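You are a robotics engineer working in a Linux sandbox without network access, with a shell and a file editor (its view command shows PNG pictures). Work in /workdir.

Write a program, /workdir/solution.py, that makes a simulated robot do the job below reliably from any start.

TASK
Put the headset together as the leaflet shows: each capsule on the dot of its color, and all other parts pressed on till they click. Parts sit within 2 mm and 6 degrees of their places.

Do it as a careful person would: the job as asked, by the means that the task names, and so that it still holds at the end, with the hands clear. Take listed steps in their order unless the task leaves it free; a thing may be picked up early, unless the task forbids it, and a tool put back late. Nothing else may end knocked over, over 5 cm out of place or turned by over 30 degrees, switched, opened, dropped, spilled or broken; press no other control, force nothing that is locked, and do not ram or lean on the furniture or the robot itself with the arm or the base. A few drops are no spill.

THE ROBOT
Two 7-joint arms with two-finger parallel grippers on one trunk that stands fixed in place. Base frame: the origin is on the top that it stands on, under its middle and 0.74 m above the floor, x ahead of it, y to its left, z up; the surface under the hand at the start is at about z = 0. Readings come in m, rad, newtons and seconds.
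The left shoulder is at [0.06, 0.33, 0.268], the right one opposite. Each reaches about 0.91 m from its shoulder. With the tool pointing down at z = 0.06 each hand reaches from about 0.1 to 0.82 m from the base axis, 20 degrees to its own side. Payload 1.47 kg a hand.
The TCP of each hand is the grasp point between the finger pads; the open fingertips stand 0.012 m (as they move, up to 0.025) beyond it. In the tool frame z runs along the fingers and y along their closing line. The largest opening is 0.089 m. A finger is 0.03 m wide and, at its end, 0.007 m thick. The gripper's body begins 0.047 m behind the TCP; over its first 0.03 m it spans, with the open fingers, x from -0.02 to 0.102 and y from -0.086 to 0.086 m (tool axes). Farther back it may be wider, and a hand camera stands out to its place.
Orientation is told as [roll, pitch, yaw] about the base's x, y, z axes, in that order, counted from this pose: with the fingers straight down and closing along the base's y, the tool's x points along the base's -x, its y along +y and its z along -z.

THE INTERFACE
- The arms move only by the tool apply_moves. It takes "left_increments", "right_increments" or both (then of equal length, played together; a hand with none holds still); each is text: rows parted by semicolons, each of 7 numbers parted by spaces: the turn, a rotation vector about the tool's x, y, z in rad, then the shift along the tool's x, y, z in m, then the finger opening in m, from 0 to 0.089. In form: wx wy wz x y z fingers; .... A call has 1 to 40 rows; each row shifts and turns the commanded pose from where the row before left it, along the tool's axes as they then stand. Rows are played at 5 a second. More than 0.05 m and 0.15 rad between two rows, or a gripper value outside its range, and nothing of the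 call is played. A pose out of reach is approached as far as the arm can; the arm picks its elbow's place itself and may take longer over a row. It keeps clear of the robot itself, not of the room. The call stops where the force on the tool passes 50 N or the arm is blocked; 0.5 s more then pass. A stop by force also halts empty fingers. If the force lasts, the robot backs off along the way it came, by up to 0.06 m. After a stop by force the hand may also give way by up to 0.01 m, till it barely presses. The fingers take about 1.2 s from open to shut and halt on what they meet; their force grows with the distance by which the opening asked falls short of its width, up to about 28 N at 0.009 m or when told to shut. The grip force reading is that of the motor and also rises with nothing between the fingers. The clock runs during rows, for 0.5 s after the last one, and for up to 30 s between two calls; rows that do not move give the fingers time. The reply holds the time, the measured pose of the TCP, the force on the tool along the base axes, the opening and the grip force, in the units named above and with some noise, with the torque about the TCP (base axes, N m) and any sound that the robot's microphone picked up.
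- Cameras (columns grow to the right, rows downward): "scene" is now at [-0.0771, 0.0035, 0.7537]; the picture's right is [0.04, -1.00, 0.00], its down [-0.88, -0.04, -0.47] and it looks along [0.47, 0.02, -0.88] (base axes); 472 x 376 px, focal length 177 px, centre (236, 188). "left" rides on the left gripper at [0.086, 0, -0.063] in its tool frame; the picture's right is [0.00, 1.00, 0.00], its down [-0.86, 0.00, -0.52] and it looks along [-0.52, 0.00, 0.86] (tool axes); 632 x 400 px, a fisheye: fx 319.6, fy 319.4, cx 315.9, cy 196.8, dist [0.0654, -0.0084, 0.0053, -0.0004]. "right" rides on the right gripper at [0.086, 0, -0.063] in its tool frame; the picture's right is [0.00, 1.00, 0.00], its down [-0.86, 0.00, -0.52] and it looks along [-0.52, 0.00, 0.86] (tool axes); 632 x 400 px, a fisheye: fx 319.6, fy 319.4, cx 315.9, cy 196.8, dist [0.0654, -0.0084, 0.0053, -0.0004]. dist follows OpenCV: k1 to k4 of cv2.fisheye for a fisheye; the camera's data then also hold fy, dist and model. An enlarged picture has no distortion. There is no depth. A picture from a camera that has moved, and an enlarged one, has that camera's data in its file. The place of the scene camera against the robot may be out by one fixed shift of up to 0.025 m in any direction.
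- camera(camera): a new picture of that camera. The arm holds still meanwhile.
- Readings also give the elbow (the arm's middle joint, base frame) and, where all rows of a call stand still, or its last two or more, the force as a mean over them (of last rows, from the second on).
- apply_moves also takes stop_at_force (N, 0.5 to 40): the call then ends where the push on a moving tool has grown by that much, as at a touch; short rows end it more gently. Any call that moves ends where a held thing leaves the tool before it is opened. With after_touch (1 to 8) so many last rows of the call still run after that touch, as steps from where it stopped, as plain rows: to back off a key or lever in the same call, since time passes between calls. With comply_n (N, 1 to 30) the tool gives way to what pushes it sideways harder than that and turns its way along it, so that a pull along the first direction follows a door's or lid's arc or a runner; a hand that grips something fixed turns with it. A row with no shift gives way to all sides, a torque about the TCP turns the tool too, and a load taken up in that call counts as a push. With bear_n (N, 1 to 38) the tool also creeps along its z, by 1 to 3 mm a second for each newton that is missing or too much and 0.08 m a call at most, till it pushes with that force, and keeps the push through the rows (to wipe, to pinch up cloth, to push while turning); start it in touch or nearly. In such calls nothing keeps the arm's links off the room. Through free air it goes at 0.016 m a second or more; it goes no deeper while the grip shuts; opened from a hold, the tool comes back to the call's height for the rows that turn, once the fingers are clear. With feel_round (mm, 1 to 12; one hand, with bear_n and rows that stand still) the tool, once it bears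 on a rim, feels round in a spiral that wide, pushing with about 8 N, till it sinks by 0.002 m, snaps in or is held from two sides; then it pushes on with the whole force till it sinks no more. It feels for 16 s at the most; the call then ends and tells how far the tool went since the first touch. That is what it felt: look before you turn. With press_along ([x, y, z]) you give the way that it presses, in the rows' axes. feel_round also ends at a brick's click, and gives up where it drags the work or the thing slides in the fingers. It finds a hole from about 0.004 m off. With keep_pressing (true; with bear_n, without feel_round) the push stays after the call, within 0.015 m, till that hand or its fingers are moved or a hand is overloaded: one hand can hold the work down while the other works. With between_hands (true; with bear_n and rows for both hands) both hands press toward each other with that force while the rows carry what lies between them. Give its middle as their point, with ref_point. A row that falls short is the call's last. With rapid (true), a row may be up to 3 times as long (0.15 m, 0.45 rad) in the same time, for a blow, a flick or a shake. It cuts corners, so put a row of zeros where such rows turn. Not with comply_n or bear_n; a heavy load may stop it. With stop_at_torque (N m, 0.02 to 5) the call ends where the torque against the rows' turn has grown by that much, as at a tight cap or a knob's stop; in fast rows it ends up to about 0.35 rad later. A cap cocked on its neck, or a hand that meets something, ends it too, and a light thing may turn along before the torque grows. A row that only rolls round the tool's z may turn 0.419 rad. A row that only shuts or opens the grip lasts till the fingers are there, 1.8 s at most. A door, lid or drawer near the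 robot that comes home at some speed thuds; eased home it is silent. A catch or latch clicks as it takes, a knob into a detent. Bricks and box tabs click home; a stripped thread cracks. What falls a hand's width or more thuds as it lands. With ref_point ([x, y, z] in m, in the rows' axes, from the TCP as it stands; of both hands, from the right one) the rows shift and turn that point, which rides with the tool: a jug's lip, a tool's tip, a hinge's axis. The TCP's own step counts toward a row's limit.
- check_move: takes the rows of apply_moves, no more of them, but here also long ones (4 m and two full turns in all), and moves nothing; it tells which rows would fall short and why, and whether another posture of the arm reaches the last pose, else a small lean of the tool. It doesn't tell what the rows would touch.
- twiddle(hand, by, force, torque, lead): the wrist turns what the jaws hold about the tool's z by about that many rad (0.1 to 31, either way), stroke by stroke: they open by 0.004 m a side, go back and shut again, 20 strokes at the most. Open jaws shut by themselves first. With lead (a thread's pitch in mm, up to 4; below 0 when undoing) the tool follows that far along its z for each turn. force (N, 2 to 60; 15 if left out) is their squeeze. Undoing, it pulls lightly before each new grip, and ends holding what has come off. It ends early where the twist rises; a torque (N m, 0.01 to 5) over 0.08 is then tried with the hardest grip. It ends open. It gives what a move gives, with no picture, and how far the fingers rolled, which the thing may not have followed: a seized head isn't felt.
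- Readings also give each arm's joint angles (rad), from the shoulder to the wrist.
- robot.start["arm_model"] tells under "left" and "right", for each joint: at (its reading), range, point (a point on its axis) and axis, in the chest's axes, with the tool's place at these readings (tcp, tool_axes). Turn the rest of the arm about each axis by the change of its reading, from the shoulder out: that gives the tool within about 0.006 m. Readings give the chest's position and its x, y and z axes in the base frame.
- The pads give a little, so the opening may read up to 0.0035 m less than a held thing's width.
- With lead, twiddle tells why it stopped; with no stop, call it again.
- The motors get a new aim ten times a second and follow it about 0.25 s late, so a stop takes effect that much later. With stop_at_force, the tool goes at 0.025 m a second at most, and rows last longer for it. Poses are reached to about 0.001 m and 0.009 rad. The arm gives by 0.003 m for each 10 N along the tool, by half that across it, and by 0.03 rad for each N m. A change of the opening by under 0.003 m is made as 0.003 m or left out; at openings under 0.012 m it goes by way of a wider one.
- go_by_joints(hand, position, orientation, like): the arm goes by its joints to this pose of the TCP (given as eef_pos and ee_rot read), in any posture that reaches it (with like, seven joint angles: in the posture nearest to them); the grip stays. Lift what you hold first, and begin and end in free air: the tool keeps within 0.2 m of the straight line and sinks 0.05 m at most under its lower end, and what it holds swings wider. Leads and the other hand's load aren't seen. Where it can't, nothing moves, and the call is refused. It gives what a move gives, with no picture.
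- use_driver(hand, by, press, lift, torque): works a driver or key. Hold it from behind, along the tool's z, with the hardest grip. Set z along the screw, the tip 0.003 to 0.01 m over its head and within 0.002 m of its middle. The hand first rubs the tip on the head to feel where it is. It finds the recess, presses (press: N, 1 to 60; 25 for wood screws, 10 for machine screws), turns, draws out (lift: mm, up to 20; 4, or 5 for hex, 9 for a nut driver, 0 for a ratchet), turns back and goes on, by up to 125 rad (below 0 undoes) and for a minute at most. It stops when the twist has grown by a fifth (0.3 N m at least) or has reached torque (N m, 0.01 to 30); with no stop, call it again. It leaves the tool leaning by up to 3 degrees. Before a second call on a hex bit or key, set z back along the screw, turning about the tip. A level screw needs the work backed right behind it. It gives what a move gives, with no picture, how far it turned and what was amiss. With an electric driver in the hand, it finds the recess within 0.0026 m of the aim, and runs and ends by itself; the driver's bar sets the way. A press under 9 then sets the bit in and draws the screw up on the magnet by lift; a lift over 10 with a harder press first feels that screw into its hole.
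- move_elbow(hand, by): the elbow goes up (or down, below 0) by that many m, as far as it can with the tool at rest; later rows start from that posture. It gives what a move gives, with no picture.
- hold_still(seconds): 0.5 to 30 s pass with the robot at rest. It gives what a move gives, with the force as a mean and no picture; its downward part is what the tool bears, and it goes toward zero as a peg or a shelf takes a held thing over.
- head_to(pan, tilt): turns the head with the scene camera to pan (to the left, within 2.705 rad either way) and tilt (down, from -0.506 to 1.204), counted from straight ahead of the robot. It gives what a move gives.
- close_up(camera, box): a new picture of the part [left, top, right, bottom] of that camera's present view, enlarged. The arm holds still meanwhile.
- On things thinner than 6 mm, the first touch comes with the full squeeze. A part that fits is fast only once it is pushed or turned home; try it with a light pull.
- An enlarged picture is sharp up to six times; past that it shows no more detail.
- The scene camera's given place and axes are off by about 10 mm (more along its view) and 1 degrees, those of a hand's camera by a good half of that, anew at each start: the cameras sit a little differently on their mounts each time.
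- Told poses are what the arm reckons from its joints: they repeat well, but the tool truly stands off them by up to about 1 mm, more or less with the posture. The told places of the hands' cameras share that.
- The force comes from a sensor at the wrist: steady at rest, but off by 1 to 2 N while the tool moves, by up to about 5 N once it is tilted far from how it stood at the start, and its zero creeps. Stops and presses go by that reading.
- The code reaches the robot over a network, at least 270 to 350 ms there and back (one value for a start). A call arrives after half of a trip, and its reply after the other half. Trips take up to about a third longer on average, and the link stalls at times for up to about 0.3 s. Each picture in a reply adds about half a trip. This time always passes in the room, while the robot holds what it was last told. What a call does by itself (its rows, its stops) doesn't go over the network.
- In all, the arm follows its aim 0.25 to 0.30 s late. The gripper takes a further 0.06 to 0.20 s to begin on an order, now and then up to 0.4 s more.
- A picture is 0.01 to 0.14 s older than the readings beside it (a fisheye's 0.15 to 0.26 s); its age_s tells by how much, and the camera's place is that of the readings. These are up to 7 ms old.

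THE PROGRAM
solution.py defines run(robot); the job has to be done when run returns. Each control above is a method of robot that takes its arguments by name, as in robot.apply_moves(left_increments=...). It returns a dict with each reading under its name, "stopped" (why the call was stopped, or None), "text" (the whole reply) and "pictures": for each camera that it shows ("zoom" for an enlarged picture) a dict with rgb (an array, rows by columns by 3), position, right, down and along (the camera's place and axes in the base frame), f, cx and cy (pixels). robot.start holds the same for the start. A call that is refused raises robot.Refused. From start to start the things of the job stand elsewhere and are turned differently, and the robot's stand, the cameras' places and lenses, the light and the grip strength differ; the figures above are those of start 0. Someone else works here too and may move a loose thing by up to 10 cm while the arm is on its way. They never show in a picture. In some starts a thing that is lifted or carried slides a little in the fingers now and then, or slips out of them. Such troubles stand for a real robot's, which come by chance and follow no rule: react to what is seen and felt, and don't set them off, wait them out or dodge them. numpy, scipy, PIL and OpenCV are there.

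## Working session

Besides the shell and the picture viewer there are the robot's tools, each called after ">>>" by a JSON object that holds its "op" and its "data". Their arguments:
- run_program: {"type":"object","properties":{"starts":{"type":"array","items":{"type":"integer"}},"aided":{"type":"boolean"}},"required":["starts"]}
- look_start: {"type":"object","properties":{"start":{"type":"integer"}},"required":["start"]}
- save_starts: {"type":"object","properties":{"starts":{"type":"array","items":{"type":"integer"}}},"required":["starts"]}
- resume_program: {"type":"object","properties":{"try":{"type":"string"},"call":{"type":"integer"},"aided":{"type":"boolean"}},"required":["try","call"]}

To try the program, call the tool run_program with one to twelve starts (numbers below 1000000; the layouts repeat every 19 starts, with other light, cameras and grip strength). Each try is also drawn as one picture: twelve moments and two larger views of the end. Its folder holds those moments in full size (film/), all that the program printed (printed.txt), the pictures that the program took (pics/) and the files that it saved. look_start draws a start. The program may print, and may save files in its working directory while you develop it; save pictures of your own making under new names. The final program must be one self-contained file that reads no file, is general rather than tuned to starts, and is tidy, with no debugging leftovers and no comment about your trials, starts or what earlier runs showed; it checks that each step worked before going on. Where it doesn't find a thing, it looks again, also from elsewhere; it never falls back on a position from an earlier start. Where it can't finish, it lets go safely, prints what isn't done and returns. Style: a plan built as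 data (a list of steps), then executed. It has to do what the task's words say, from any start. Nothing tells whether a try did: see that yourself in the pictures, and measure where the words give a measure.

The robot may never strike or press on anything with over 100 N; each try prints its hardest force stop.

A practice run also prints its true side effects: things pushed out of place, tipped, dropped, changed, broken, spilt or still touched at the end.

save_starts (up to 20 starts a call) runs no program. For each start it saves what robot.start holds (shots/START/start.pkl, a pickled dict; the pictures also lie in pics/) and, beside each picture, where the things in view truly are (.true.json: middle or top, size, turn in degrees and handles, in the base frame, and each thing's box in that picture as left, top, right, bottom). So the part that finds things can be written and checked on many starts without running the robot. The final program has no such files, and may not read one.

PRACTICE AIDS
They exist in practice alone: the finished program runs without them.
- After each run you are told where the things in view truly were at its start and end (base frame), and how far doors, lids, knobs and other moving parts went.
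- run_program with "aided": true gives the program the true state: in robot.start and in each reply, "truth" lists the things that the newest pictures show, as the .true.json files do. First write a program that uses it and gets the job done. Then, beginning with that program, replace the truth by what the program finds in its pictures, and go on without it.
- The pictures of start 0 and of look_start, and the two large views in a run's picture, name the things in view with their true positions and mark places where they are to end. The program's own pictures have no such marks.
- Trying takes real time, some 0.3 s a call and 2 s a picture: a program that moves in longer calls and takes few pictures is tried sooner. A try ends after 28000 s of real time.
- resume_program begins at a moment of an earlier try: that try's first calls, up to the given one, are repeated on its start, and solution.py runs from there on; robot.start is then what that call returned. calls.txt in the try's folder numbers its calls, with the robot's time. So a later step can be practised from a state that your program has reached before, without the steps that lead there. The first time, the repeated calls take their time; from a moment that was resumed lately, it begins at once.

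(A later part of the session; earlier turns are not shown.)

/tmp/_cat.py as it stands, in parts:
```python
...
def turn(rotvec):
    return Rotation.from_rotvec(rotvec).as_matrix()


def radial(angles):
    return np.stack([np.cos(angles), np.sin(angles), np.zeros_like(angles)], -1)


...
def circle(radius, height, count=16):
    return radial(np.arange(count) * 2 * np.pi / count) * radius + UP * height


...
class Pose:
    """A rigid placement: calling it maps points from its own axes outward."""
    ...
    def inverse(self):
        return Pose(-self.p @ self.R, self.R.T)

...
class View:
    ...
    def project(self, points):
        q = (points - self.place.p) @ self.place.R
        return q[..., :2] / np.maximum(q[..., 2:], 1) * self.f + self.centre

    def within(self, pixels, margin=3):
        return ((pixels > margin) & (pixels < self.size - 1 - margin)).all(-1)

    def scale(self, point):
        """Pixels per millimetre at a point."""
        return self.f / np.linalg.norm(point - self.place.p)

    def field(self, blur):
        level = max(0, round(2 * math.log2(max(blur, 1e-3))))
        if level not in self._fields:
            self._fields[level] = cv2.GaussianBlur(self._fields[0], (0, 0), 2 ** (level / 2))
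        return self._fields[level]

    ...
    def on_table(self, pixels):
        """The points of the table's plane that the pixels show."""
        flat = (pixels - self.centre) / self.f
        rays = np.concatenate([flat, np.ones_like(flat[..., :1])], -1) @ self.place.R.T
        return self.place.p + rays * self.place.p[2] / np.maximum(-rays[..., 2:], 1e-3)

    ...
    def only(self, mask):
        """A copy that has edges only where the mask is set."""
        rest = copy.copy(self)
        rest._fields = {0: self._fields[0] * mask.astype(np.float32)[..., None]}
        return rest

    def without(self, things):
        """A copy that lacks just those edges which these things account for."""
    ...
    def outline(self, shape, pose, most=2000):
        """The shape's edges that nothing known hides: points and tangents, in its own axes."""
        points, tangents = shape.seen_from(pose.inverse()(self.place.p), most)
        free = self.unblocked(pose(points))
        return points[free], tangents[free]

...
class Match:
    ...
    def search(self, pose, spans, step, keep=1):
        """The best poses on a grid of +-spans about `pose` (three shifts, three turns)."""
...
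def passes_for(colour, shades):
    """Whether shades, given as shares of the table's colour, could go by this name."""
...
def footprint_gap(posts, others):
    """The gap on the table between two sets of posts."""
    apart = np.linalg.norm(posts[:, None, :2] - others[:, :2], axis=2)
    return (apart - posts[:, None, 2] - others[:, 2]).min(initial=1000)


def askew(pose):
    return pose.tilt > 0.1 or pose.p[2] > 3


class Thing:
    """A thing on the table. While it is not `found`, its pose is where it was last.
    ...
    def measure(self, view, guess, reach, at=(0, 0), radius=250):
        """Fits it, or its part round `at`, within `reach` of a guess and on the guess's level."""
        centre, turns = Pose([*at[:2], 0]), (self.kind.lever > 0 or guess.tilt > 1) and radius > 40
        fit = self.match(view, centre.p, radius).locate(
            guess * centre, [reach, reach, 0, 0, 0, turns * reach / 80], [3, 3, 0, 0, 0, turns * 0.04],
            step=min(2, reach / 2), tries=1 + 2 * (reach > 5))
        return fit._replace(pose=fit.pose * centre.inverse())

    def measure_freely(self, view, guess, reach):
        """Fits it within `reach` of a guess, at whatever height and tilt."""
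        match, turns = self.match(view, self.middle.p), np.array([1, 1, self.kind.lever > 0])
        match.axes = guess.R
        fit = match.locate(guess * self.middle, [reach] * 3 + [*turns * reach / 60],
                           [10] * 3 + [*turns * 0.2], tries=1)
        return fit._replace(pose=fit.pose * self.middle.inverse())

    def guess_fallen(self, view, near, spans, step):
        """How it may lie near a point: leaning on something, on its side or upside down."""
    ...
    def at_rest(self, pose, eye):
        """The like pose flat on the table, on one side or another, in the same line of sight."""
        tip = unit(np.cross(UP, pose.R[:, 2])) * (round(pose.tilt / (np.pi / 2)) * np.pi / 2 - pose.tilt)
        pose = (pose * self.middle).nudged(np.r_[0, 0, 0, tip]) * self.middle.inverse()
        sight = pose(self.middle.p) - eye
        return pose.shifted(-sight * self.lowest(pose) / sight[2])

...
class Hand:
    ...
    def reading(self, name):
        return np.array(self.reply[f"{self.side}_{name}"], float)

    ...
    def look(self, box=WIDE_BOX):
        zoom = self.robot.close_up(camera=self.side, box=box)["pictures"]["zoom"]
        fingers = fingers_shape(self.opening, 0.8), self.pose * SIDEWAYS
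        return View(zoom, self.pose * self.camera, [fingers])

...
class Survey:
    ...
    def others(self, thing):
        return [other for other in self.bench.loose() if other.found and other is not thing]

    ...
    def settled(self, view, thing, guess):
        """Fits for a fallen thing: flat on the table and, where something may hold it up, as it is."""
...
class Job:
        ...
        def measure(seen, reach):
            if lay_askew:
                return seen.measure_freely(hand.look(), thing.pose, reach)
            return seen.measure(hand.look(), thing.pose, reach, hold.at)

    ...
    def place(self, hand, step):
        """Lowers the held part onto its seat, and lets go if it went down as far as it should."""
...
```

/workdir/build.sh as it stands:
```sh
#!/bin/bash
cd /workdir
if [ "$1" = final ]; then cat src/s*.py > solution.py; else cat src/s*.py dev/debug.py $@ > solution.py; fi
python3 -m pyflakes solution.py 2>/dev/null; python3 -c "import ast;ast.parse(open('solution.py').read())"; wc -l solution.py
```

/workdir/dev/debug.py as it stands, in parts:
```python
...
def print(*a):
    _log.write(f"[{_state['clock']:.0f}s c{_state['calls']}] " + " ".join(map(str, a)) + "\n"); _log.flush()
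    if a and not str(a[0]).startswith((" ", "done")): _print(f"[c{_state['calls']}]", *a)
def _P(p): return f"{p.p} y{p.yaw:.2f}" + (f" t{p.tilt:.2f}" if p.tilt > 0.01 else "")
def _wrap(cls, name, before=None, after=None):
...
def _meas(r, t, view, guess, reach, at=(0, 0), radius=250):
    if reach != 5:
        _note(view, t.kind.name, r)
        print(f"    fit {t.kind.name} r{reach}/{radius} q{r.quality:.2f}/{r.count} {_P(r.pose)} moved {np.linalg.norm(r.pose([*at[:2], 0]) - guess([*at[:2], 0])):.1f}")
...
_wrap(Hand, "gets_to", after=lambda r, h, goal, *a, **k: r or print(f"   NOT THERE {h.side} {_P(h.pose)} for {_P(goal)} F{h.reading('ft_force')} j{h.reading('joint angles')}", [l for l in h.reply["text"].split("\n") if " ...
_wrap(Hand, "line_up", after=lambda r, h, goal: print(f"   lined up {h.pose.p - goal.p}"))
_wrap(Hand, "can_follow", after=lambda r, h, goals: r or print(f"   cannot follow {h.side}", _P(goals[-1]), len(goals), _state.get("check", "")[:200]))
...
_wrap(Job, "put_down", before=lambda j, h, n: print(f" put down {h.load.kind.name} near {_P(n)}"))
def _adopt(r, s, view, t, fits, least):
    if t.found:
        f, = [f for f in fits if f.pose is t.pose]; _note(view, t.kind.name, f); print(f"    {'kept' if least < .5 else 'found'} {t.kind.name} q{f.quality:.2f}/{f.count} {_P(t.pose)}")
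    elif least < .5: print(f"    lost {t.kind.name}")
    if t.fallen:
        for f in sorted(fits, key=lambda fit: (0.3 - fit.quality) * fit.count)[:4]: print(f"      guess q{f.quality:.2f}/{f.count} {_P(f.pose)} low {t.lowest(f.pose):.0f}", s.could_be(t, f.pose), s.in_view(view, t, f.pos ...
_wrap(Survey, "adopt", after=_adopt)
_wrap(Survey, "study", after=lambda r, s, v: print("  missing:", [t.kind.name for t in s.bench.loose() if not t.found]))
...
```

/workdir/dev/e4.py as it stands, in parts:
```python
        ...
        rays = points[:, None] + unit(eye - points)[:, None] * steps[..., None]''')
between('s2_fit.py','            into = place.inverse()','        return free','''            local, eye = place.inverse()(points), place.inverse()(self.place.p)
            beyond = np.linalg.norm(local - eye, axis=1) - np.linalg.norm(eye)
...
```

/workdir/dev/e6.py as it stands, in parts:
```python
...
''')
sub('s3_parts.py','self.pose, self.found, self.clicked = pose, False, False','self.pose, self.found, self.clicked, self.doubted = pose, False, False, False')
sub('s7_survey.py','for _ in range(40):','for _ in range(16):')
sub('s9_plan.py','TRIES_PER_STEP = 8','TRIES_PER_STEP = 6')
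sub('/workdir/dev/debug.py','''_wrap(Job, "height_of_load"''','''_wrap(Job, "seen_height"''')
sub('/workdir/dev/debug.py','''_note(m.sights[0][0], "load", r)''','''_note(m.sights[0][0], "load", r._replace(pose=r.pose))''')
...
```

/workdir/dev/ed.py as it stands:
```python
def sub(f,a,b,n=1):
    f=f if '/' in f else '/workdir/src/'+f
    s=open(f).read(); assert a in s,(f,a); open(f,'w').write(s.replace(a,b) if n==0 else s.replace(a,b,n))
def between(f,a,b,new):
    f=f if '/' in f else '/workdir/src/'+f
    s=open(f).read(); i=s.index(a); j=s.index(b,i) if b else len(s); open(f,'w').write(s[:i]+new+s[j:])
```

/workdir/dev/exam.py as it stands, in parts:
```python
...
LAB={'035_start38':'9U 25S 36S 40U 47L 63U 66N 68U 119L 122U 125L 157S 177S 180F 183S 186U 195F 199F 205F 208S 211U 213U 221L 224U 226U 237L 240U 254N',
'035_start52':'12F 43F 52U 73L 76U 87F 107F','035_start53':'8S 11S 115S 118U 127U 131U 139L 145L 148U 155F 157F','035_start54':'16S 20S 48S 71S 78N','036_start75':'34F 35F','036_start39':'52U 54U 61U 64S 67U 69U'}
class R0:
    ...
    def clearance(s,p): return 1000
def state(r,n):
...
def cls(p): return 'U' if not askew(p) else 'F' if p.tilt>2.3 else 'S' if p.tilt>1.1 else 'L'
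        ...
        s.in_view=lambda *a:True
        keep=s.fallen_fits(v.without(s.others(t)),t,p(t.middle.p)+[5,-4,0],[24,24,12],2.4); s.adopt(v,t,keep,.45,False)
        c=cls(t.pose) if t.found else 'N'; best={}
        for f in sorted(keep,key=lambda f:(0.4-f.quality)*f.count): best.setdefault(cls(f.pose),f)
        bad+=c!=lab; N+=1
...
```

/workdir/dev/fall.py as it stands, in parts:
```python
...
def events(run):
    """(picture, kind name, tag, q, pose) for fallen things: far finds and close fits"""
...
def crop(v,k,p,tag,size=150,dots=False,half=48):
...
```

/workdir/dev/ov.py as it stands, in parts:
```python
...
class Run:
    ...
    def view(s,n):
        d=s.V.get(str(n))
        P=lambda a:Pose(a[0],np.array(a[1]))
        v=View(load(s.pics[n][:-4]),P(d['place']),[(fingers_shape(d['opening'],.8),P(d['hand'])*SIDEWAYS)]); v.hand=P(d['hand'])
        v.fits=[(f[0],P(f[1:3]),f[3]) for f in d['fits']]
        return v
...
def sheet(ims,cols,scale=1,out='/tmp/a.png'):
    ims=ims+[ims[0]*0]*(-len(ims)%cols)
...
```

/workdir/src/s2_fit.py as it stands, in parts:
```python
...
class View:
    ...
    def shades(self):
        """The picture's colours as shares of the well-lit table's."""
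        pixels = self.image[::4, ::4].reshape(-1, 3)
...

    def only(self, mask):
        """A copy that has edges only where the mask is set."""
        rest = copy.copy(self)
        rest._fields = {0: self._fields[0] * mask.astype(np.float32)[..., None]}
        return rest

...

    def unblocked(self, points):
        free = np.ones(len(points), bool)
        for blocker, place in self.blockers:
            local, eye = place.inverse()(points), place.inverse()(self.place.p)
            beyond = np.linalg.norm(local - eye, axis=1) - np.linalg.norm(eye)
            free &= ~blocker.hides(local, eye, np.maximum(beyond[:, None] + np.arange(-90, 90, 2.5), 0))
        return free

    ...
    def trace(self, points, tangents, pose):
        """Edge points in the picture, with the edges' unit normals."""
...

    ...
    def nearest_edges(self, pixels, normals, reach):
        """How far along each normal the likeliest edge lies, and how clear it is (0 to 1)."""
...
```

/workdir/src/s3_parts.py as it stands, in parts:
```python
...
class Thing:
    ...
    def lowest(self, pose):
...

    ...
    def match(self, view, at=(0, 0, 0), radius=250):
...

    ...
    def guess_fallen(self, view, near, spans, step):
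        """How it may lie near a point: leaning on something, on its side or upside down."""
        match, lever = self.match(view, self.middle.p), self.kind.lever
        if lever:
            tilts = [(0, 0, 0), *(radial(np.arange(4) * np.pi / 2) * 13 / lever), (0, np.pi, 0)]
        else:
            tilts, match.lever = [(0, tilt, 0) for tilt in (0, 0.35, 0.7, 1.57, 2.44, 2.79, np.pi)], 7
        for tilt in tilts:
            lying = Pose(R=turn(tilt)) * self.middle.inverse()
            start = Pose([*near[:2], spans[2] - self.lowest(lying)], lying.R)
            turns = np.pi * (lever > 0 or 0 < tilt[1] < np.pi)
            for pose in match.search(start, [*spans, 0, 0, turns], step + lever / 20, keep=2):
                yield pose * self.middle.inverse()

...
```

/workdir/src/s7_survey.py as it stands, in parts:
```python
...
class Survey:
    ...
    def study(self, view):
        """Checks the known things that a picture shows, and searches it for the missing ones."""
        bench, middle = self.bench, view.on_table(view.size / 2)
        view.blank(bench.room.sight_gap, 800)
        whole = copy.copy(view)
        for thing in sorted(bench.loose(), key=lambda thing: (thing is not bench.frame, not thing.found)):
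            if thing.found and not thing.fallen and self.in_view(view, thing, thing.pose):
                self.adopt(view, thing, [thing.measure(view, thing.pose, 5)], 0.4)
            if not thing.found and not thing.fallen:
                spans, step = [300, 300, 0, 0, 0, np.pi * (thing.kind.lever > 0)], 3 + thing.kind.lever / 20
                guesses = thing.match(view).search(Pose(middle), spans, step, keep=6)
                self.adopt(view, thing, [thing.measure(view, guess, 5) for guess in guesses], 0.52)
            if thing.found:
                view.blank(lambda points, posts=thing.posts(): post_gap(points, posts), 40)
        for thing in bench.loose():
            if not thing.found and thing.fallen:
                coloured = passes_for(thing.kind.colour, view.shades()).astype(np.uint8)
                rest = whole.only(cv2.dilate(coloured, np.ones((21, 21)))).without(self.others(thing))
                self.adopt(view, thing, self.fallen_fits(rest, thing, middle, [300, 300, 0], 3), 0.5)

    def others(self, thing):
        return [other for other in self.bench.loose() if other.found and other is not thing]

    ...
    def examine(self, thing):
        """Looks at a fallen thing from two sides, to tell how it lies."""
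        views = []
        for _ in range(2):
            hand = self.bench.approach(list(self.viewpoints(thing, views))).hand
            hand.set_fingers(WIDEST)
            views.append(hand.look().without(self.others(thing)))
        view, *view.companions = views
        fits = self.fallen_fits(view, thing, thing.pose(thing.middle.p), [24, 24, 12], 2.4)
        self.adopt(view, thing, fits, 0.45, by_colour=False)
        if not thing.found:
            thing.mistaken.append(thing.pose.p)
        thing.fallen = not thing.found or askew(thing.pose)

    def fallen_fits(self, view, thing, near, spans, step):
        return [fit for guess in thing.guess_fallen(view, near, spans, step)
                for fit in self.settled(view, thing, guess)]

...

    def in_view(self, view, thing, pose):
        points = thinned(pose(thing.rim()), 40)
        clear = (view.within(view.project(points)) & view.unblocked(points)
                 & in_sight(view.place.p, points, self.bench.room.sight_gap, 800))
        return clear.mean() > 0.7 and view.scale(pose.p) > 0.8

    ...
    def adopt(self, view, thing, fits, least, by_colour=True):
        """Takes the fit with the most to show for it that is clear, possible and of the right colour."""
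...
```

View /tmp/a.png

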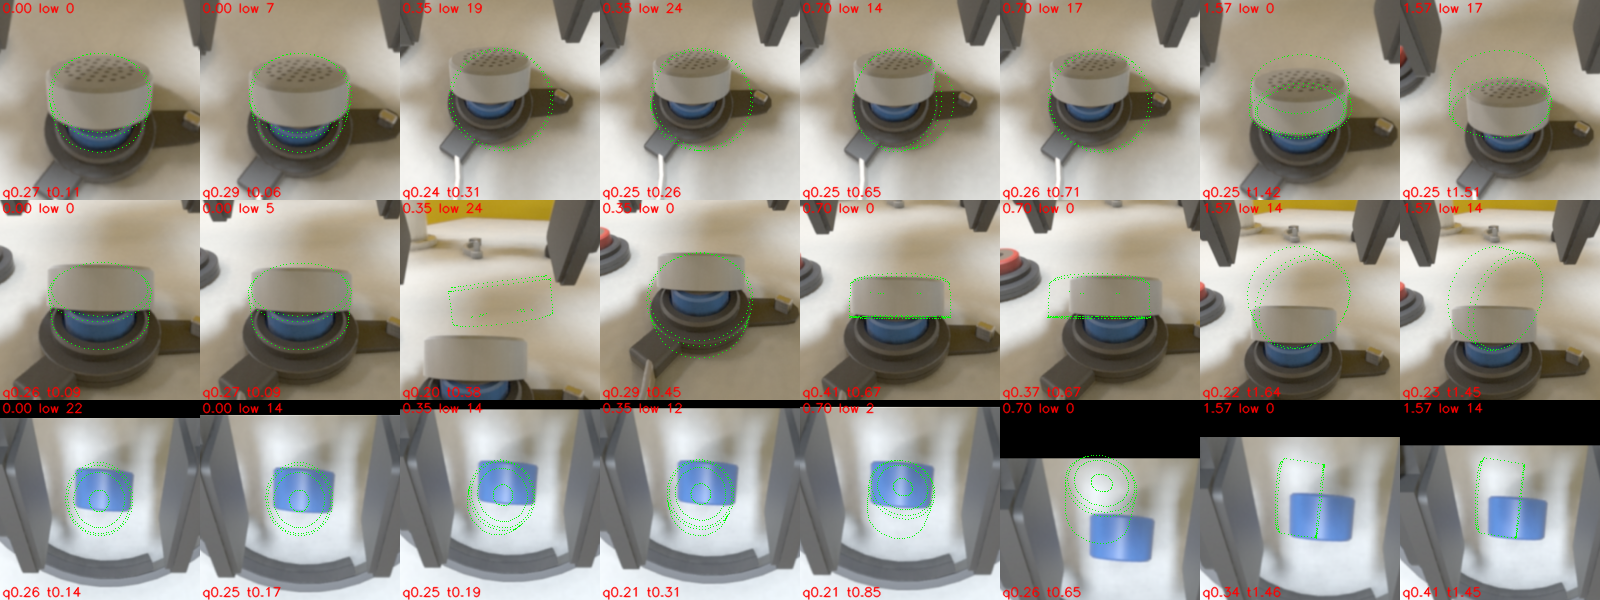

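```bash
cd /workdir/dev; cat > /tmp/e8.py <<'EOF'
from ed import *
between('s3_parts.py','        if lever:\n            tilts = [(0, 0, 0)','                yield pose * self.middle','''        if lever:
            tilts = [(0, 0, 0), *(radial(np.arange(4) * np.pi / 2) * 13 / lever), (0, np.pi, 0)]
        else:
            tilts = [(0, tilt, 0) for tilt in (0, 0.2, 0.4, 0.6, 0.8, 1.57, 2.4, 2.65, 2.9, np.pi)]
        for tilt in tilts:
            lying = Pose(R=turn(tilt)) * self.middle.inverse()
            start = Pose([*near[:2], spans[2] - self.lowest(lying)], lying.R)
            match.lever = lever or 0.1 + (4 + 0.4 * self.own_posts[0, 2]) * math.sin(tilt[1])
            for pose in match.search(start, [*spans, 0, 0, np.pi], step + lever / 20, keep=2):
''')
sub('/workdir/dev/exam.py',"key=lambda f:(0.4-f.quality)*f.count","key=lambda f:-f.quality*f.count**.1")
EOF
PYTHONPATH=. python3 /tmp/e8.py; (OMP_NUM_THREADS=1 python3 exam.py 035_start38 > /tmp/o1 2>&1 &  OMP_NUM_THREADS=1 python3 exam.py 035_start52 035_start53 035_start54 036_start75 036_start39 > /tmp/o2 2>&1; wait); cat /tmp/o1 /tmp/o2 | grep -E "XXX| of |Error|line| L |N N"
```

```text
38 47 grille L L  10.4s L:0.70/178 F:0.36/284 U:0.24/176 S:0.10/161
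38 66 grille N N  11.1s U:0.26/194 F:0.20/308 S:0.18/294
38 119 grille L L  10.7s L:0.74/188 U:0.44/144 F:0.31/295 S:0.30/204
38 125 grille L L  10.7s L:0.72/188 U:0.50/164 F:0.34/315 S:0.19/168
38 221 cushion L L  11.4s L:0.57/173 F:0.31/283 S:0.26/143 U:0.23/173
38 237 boom L L  15.1s L:0.55/391 U:0.28/335 F:0.24/341
38 254 foam N N  3.2s L:0.42/98 F:0.38/133 U:0.29/98 S:0.29/71
0 of 28
52 73 grille L L  10.7s L:0.71/182 F:0.42/318 S:0.41/99 U:0.38/191
53 115 blue capsule S N XXX 9.3s F:0.35/125 S:0.31/275 U:0.22/305
53 139 grille L N XXX 10.5s F:0.29/234 L:0.28/174 U:0.20/169 S:0.19/176
53 145 grille L N XXX 11.2s F:0.39/282 S:0.28/174 L:0.26/189 U:0.26/194
54 20 blue capsule S N XXX 9.1s S:0.39/122 F:0.26/72 U:0.21/283
54 78 blue capsule N N  9.8s F:0.42/109 S:0.30/269 L:0.23/294 U:0.18/306
4 of 31
```

```bash
cd /workdir/dev; cat > /tmp/t3.py <<'EOF'
import sys; sys.path.insert(0,'/workdir/dev')
from exam import *
def generous(v,things,mm):
    free=np.ones(v.image.shape[:2],np.uint8)
    for t in things:
        px=v.project(t.pose(v.outline(t.shape,t.pose,6000)[0]))
        for x,y in px[v.within(px)].round().astype(int).tolist(): cv2.circle(free,(x,y),round(mm*v.scale(t.pose.p)),0,-1)
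    return v.only(free)
ims=[]
for run_,n in [('035_start53',145),('035_start53',139),('035_start38',237),('035_start38',195),('035_start38',119),('035_start54',20)]:
    r=Run(run_); v=r.view(n); k,p,q=v.fits[0]
    s=state(r,n); t=Thing(KINDS[k],p); t.fallen=True; s.bench.things.append(t)
    for name,w in (('conf',v.without(s.others(t))),('gen',generous(v,s.others(t),1.5))):
        g=list(t.guess_fallen(w,p(t.middle.p)+[5,-4,0],[24,24,12],2.4))
        f=max((f for x in g for f in s.settled(v,t,x)),key=lambda f:f.quality*f.count**.1)
        ims.append(crop(v,k,f.pose,f'{n} {name}\nq{f.quality:.2f} t{f.pose.tilt:.2f}',size=300,dots=True))
        e=copy.copy(v); e.image=np.dstack([np.linalg.norm(w.field(0),axis=2)*255]*3); ims.append(crop(e,k,f.pose,'',size=300))
sheet(ims,8,.75)
EOF
python3 /tmp/t3.py
```

```text
(no output)
```

View /tmp/a.png

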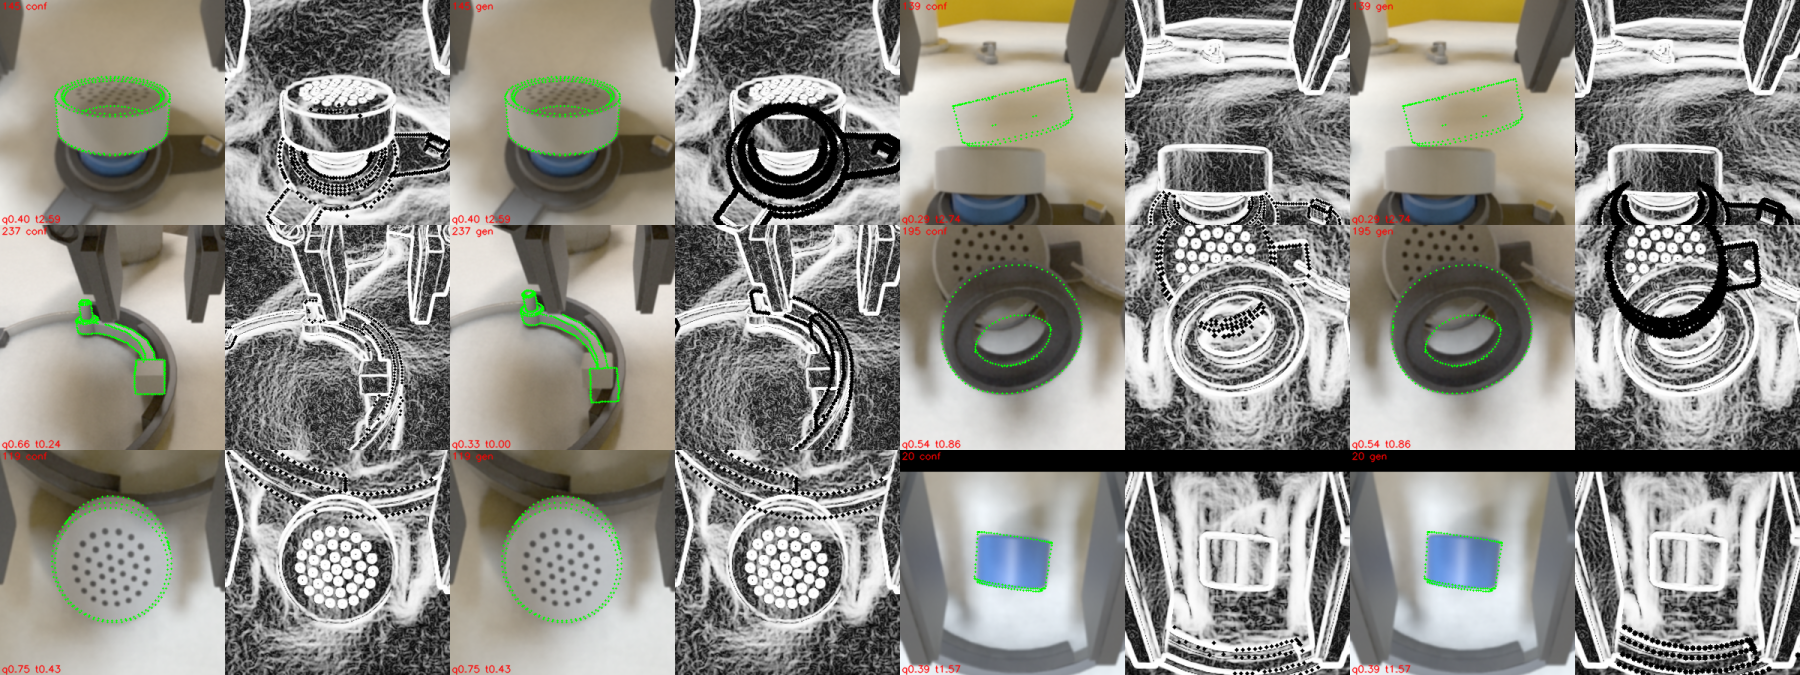

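```bash
cd /workdir/dev; cat > /tmp/e9.py <<'EOF'
from ed import *
between('s2_fit.py','    def only(self, mask):','    def unblocked(self','''    def sifted(self, things, mask=1):
        """A copy with just the sharp edges within the mask that these things do not account for."""
        rest, free = copy.copy(self), np.ones(self.image.shape[:2], np.float32) * mask
        for thing in things:
            pixels, normals = self.trace(*self.outline(thing.shape, thing.pose, 6000), thing.pose)
            if len(pixels):
                offsets, clear = self.nearest_edges(pixels, normals, 2.5)
                pixels = (pixels + normals * offsets[:, None])[self.within(pixels) & (clear > 0.4)]
            for x, y in pixels.round().astype(int).tolist():
                cv2.circle(free, (x, y), 2, 0, -1)
        rest._fields = {0: (self.field(0) - self.field(8)) * free[..., None]}
        rest.companions = [view.sifted(things) for view in self.companions]
        return rest

''')
between('s7_survey.py','                coloured = passes_for','    def others(self','''                coloured = cv2.dilate(passes_for(thing.kind.colour, view.shades()).astype(np.uint8), np.ones((21, 21)))
                guesses = thing.guess_fallen(whole.sifted(self.others(thing), coloured), middle, [300, 300, 0], 3)
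                self.adopt(view, thing, self.settled(whole, thing, guesses), 0.5)

''')
sub('s7_survey.py','views.append(hand.look().without(self.others(thing)))','views.append(hand.look())')
between('s7_survey.py','        fits = self.fallen_fits(view','        if not thing.found:\n            thing.mistaken','''        guesses = thing.guess_fallen(view.sifted(self.others(thing)), thing.pose(thing.middle.p), [24, 24, 12], 2.4)
        self.adopt(view, thing, self.settled(view, thing, guesses), 0.45, by_colour=False)
''')
between('s7_survey.py','    def fallen_fits(self','    def in_view(self','''    def settled(self, view, thing, guesses):
        """Fits for a fallen thing: flat on the table and, where something may hold it up, as it is."""
        fits = []
        for guess in guesses:
            free = thing.measure_freely(view, guess, 2)
            posts = thing.posts(free.pose)
            gap = min(footprint_gap(posts, self.bench.posts(thing)), self.bench.room.clearance(posts))
            if askew(free.pose) and (gap < 3 or thing.kind.lever and free.pose.tilt > 1):
                fits.append(free._replace(quality=free.quality - 0.04))
            fits.append(thing.measure(view, thing.at_rest(free.pose, view.place.p), 3))
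        return fits

''')
sub('/workdir/dev/exam.py',"s.fallen_fits(v.without(s.others(t)),t,p(t.middle.p)+[5,-4,0],[24,24,12],2.4)","s.settled(v,t,t.guess_fallen(v.sifted(s.others(t)),p(t.middle.p)+[5,-4,0],[24,24,12],2.4))")
EOF
PYTHONPATH=. python3 /tmp/e9.py; (OMP_NUM_THREADS=1 python3 exam.py 035_start38 > /tmp/o1 2>&1 &  OMP_NUM_THREADS=1 python3 exam.py 035_start52 035_start53 035_start54 036_start75 036_start39 > /tmp/o2 2>&1; wait); cat /tmp/o1 /tmp/o2 | grep -E "XXX| of |Error|line| L |N N"
```

```text
38 47 grille L L  10.2s L:0.71/169 F:0.37/284 U:0.24/175 S:0.11/193
38 66 grille N N  10.0s U:0.26/194 F:0.20/308 S:0.15/164
38 119 grille L L  10.1s L:0.75/188 U:0.44/144 F:0.35/298 S:0.24/75
38 125 grille L L  8.3s L:0.72/188 U:0.49/144 F:0.33/320 S:0.32/151
38 195 cushion F L XXX 4.8s L:0.54/172 F:0.50/322 U:0.38/154 S:0.25/137
38 221 cushion L L  9.2s L:0.57/176 F:0.31/283 U:0.23/173 S:0.18/176
38 237 boom L L  8.3s L:0.66/390 U:0.27/284 F:0.13/144
38 254 foam N N  2.4s F:0.34/127 S:0.36/63 L:0.34/90 U:0.30/60
1 of 28
52 73 grille L L  10.2s L:0.72/182 F:0.44/319 U:0.38/191 S:0.24/170
53 139 grille L N XXX 7.3s F:0.39/262 L:0.37/238 U:0.26/169 S:0.21/241
53 145 grille L L  7.5s L:0.69/171 F:0.40/282 U:0.30/194 S:0.28/174
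54 78 blue capsule N F XXX 7.8s F:0.59/115 S:0.44/127 U:0.38/306 L:0.34/270
2 of 31
```

```bash
cd /workdir/dev; cat > far.py <<'EOF'
import sys; sys.path.insert(0,'/workdir/dev')
from exam import *
for run_ in sys.argv[1:]:
    ev=events(run_); lab={int(e[:-1]):e[-1] for e in LAB[run_].split()}
    for i,(r,n,k,tag,q,p) in enumerate(ev):
        nxt=[e for e in ev[i+1:] if e[2]==k][:1]
        if tag!='far' or not nxt or nxt[0][3]!='near' or nxt[0][1] not in lab: continue
        v=r.view(n); s=state(r,n); t=Thing(KINDS[k],p); t.fallen=True; s.bench.things.append(t); t0=time.time()
        col=cv2.dilate(passes_for(t.kind.colour,v.shades()).astype(np.uint8),np.ones((21,21)))
        fits=s.settled(v,t,t.guess_fallen(v.sifted(s.others(t),col),v.on_table(v.size/2),[300,300,0],3))
        s.adopt(v,t,fits,.5)
        f=[f for f in fits if f.pose is t.pose]
        print(run_[-2:],n,k,lab[nxt[0][1]],cls(t.pose) if t.found else 'none',f'q{f[0].quality:.2f} d{np.linalg.norm(t.pose(t.middle.p)-nxt[0][5](t.middle.p)):.0f}' if f else f'best {max(f.quality for f in fits):.2f}',f'old q{q:.2f} {time.time()-t0:.0f}s',flush=True)
EOF
(OMP_NUM_THREADS=1 python3 far.py 035_start38 > /tmp/o1 2>&1 &  OMP_NUM_THREADS=1 python3 far.py 035_start52 035_start53 035_start54 036_start75 036_start39 > /tmp/o2 2>&1; wait); paste /tmp/o1 /tmp/o2 | column -t -s$'\t'
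```

```text
bash: column: command not found
```

```bash
paste /tmp/o1 /tmp/o2
```

```text
38 8 blue capsule U U q0.79 d2 old q0.79 12s	52 11 blue capsule F F q0.85 d3 old q0.94 13s
38 24 red capsule S S q0.70 d4 old q0.55 13s	52 42 blue capsule F F q0.80 d2 old q0.54 13s
38 33 red capsule S S q0.72 d1 old q0.72 13s	52 49 red capsule U F q0.81 d7 old q0.75 12s
38 38 red capsule U U q0.80 d1 old q0.80 13s	52 72 grille L L q0.66 d1 old q0.66 16s
38 46 grille L none best 0.52 old q0.55 19s	52 75 grille U U q0.72 d106 old q0.71 19s
38 62 grille U U q0.66 d3 old q0.54 16s	52 86 grille F F q0.66 d1 old q0.64 18s
38 65 grille N U q0.60 d9 old q0.60 18s	52 106 grille F F q0.64 d4 old q0.63 21s
38 67 grille U U q0.76 d3 old q0.76 18s	53 7 blue capsule S S q0.82 d9 old q0.59 13s
38 118 grille L L q0.67 d1 old q0.67 19s	53 10 blue capsule S S q0.72 d19 old q0.72 13s
38 121 grille U U q0.74 d1 old q0.75 17s	53 74 grille U U q0.57 d1 old q0.58 17s
38 124 grille L L q0.53 d6 old q0.60 16s	53 114 blue capsule S S q0.59 d16 old q0.73 13s
38 156 grille S S q0.70 d3 old q0.78 16s	53 117 blue capsule U U q0.71 d0 old q0.70 12s
38 176 grille S none best 0.83 old q0.60 16s	53 124 red capsule U F q0.77 d1 old q0.70 12s
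38 179 grille F F q0.68 d3 old q0.54 20s	53 138 grille L none best 0.34 old q0.58 15s
38 182 grille S S q0.60 d2 old q0.66 23s	53 144 grille L S q0.69 d464 old q0.53 20s
38 185 grille U U q0.67 d1 old q0.67 22s	53 147 grille U U q0.58 d189 old q0.60 24s
38 194 cushion F U q0.92 d151 old q0.73 26s	53 154 grille F F q0.72 d21 old q0.62 23s
38 204 cushion F U q0.80 d1 old q0.82 23s	53 156 grille F F q0.65 d1 old q0.56 24s
38 207 cushion S U q0.82 d100 old q0.86 25s	54 13 blue capsule S F q0.74 d3 old q0.71 16s
38 210 cushion U U q0.82 d102 old q0.63 24s	54 19 blue capsule S none best 0.47 old q0.53 17s
38 212 cushion U U q0.89 d102 old q0.69 25s	54 47 blue capsule S S q0.63 d1 old q0.74 17s
38 220 cushion L L q0.82 d4 old q0.81 23s	54 70 blue capsule S S q0.70 d10 old q0.54 17s
38 223 cushion U U q0.86 d2 old q0.60 22s	54 75 blue capsule N F q0.57 d15 old q0.63 17s
38 225 cushion U U q0.69 d2 old q0.73 20s	75 33 cushion F U q0.75 d1 old q0.73 26s
38 236 boom L none best 0.50 old q0.59 21s	39 51 cushion U U q0.67 d2 old q0.58 22s
38 239 boom U U q0.75 d3 old q0.75 21s	39 53 cushion U U q0.78 d1 old q0.82 18s
38 249 foam N L q0.78 d19 old q0.68 11s	39 60 cushion U U q0.75 d1 old q0.66 20s
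	39 63 cushion S S q0.84 d1 old q0.86 20s
	39 66 cushion U U q0.78 d1 old q0.68 22s
	39 68 cushion U U q0.91 d2 old q0.86 18s
```

```bash
cd /workdir/dev; cat > /tmp/e10.py <<'EOF'
from ed import *
D='/workdir/dev/debug.py'
sub(D,'def _adopt(r, s, view, t, fits, least):','def _adopt(r, s, view, t, fits, least, by_colour=True):')
sub(D,"""{'kept' if least < .5 else 'found'}""","""{'kept' if least < .41 else 'found' if by_colour else 'examined'}""")
sub(D,'elif least < .5: print','elif least < .41: print')
sub(D,"key=lambda fit: (0.3 - fit.quality) * fit.count)[:4]","key=lambda fit: -fit.quality * fit.count ** .1)[:6]")
sub(D,"    if reach != 5:\n","    if reach not in (3, 5):\n")
sub(D,'_wrap(Survey, "adopt"','_wrap(Survey, "examine", before=lambda s, t: print(f" examine {t.kind.name} {_P(t.pose)}"))\n_wrap(Survey, "adopt"')
sub(D,'_wrap(Hand, "line_up"','_wrap(Hand, "set_fingers", after=lambda r, h, o: h.opening - o > 0.5 and print(f"   fingers {o} -> {h.opening:.1f} {h.reading(\'gripper_force\'):.1f} N"))\n_wrap(Hand, "line_up"')
EOF
PYTHONPATH=. python3 /tmp/e10.py; cd ..; ./build.sh; cd dev; (OMP_NUM_THREADS=1 timeout 560 python3 fake.py 0 1 9 10 12 > /tmp/o1 2>&1 &  OMP_NUM_THREADS=1 timeout 560 python3 fake.py 18 2 11 15 16 > /tmp/o2 2>&1; wait); cat /tmp/o1 /tmp/o2 | cut -c1-600
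```

```text
1907 solution.py
0 tiles 6 calls 273 rows 1283 cpu 20: | r0.1 r0.0 r0.0 | l0.6 l0.0 l0.0 | l0.0 l0.0 l0.0 | r0.5 r0.1 r0.1 | l0.0 l0.3 l0.0 | SHIFT cushion r1.6* r1.6* ->[ 240. -162.] r0.0 r0.3 r0.0 | l0.0 l1.6 l1.3 | r0.0 r0.2 r0.0
1 tiles 6 calls 292 rows 1477 cpu 30: SHIFT frame l0.1 l0.0 ->[327. 184.] | r0.3 r0.1 r0.1 | l0.0 l0.2 l0.1 | r0.1 r0.1 r0.1 | l0.0 l0.1 l0.1 | r0.3 r0.5 r0.2 | l0.0 l0.3 l0.0 | l1.1 l2.5 r1.2 | SHIFT foam x l4.0* l1.6* ->[158. 109.] l0.0 x l0.2 x l0.0 x
9 tiles 9 calls 282 rows 1316 cpu 20: | r0.0 r0.1 r0.1 | l5.3 l0.1 l0.1 | l0.0 l0.1 l0.0 | l1.0 l0.1 l0.1 | l3.3 l0.4 l0.1 | SHIFT cushion r1.9* r1.6* ->[ 292. -279.] r0.1 r0.3 r0.0 | l0.5 l1.7 l1.4 | l0.5 l0.6 l0.4
10 tiles 6 calls 287 rows 1426 cpu 29: | SHIFT blue capsule r2.6* r1.6* ->[ 271. -210.] r0.1 r0.1 r0.0 | r0.1 r0.2 r0.2 | r0.5 r0.0 r0.0 | r0.1 r0.2 r0.2 | r0.1 r0.3 r0.0 | l0.0 l0.5 l0.2 | SHIFT boom r3.8* r1.7* ->[145.  99.] r0.3 r1.6 r1.3 | SHIFT foam r1.9* r1.6* ->[ 265. -229.] r0.3 r0.2 r0.0
12 tiles 3 calls 241 rows 1130 cpu 15: | l0.1 l0.1 l0.1 | SHIFT red capsule l0.8* l0.8* ->[307. 334.] l0.1 l0.0 l0.0 | SHIFT grille l0.8* l0.8* ->[245. 184.] l0.1 l0.0 l0.0 | l0.3 l0.0 l0.0 | l0.0 l0.3 l0.0 | l0.3 l0.3 l0.0 | l1.1 l2.5 l1.3 | l0.4 l0.3 l0.1
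18 tiles 3 calls 264 rows 1221 cpu 23: SHIFT frame r0.4 r0.1 ->[ 225. -117.] | r0.6 r0.1 r0.1 | r0.1 r0.1 r0.1 | r0.1 r0.1 r0.1 | r0.0 r0.0 r0.0 | r0.0 r0.3 r0.0 | l0.4 l0.4 l0.1 | SHIFT boom l3.1 l1.0 ->[181. 137.] l0.7 l1.5 l1.3 | r0.0 r0.2 r0.0
2 tiles 4 calls 251 rows 1179 cpu 19: | r6.9 r0.2 r0.2 | l0.0 l0.0 l0.0 | l0.0 l0.0 l0.0 | l0.0 l0.0 l0.0 | l0.8 l0.4 l0.1 | r0.0 r0.3 r0.0 | r7.3 r3.7 l1.7 | r0.2 r3.2 r3.0
11 tiles 4 calls 238 rows 1096 cpu 17: | r0.1 r0.1 r0.0 | r0.1 r0.4 r0.3 | r0.1 r0.1 r0.1 | r0.2 r0.4 r0.3 | r0.1 r0.4 r0.1 | l0.8 l0.6 l0.2 | SHIFT boom l1.0* l0.9* ->[306. 347.] l0.2 l1.5 l1.3 | l0.5 l0.3 l0.1
15 tiles 3 calls 239 rows 1120 cpu 15: | r0.1 r0.1 r0.1 | r0.2 r0.1 r0.1 | l0.0 l0.0 l0.0 | r0.0 r0.1 r0.1 | r0.1 r0.3 r0.0 | l0.0 l0.3 l0.0 | SHIFT boom l0.8* l0.8* ->[306. 333.] l0.3 l1.5 l1.3 | l0.1 l0.3 l0.1
16 tiles 3 calls 236 rows 1106 cpu 16: | SHIFT blue capsule r0.8* r0.8* ->[ 305. -235.] r0.0 r0.1 r0.0 | r0.0 r0.0 r0.0 | r1.1 r0.1 r0.1 | r0.1 r0.0 r0.0 | l0.0 l0.3 l0.0 | l0.1 l0.3 l0.0 | l0.1 l1.6 l1.4 | r0.0 r0.2 r0.0
```

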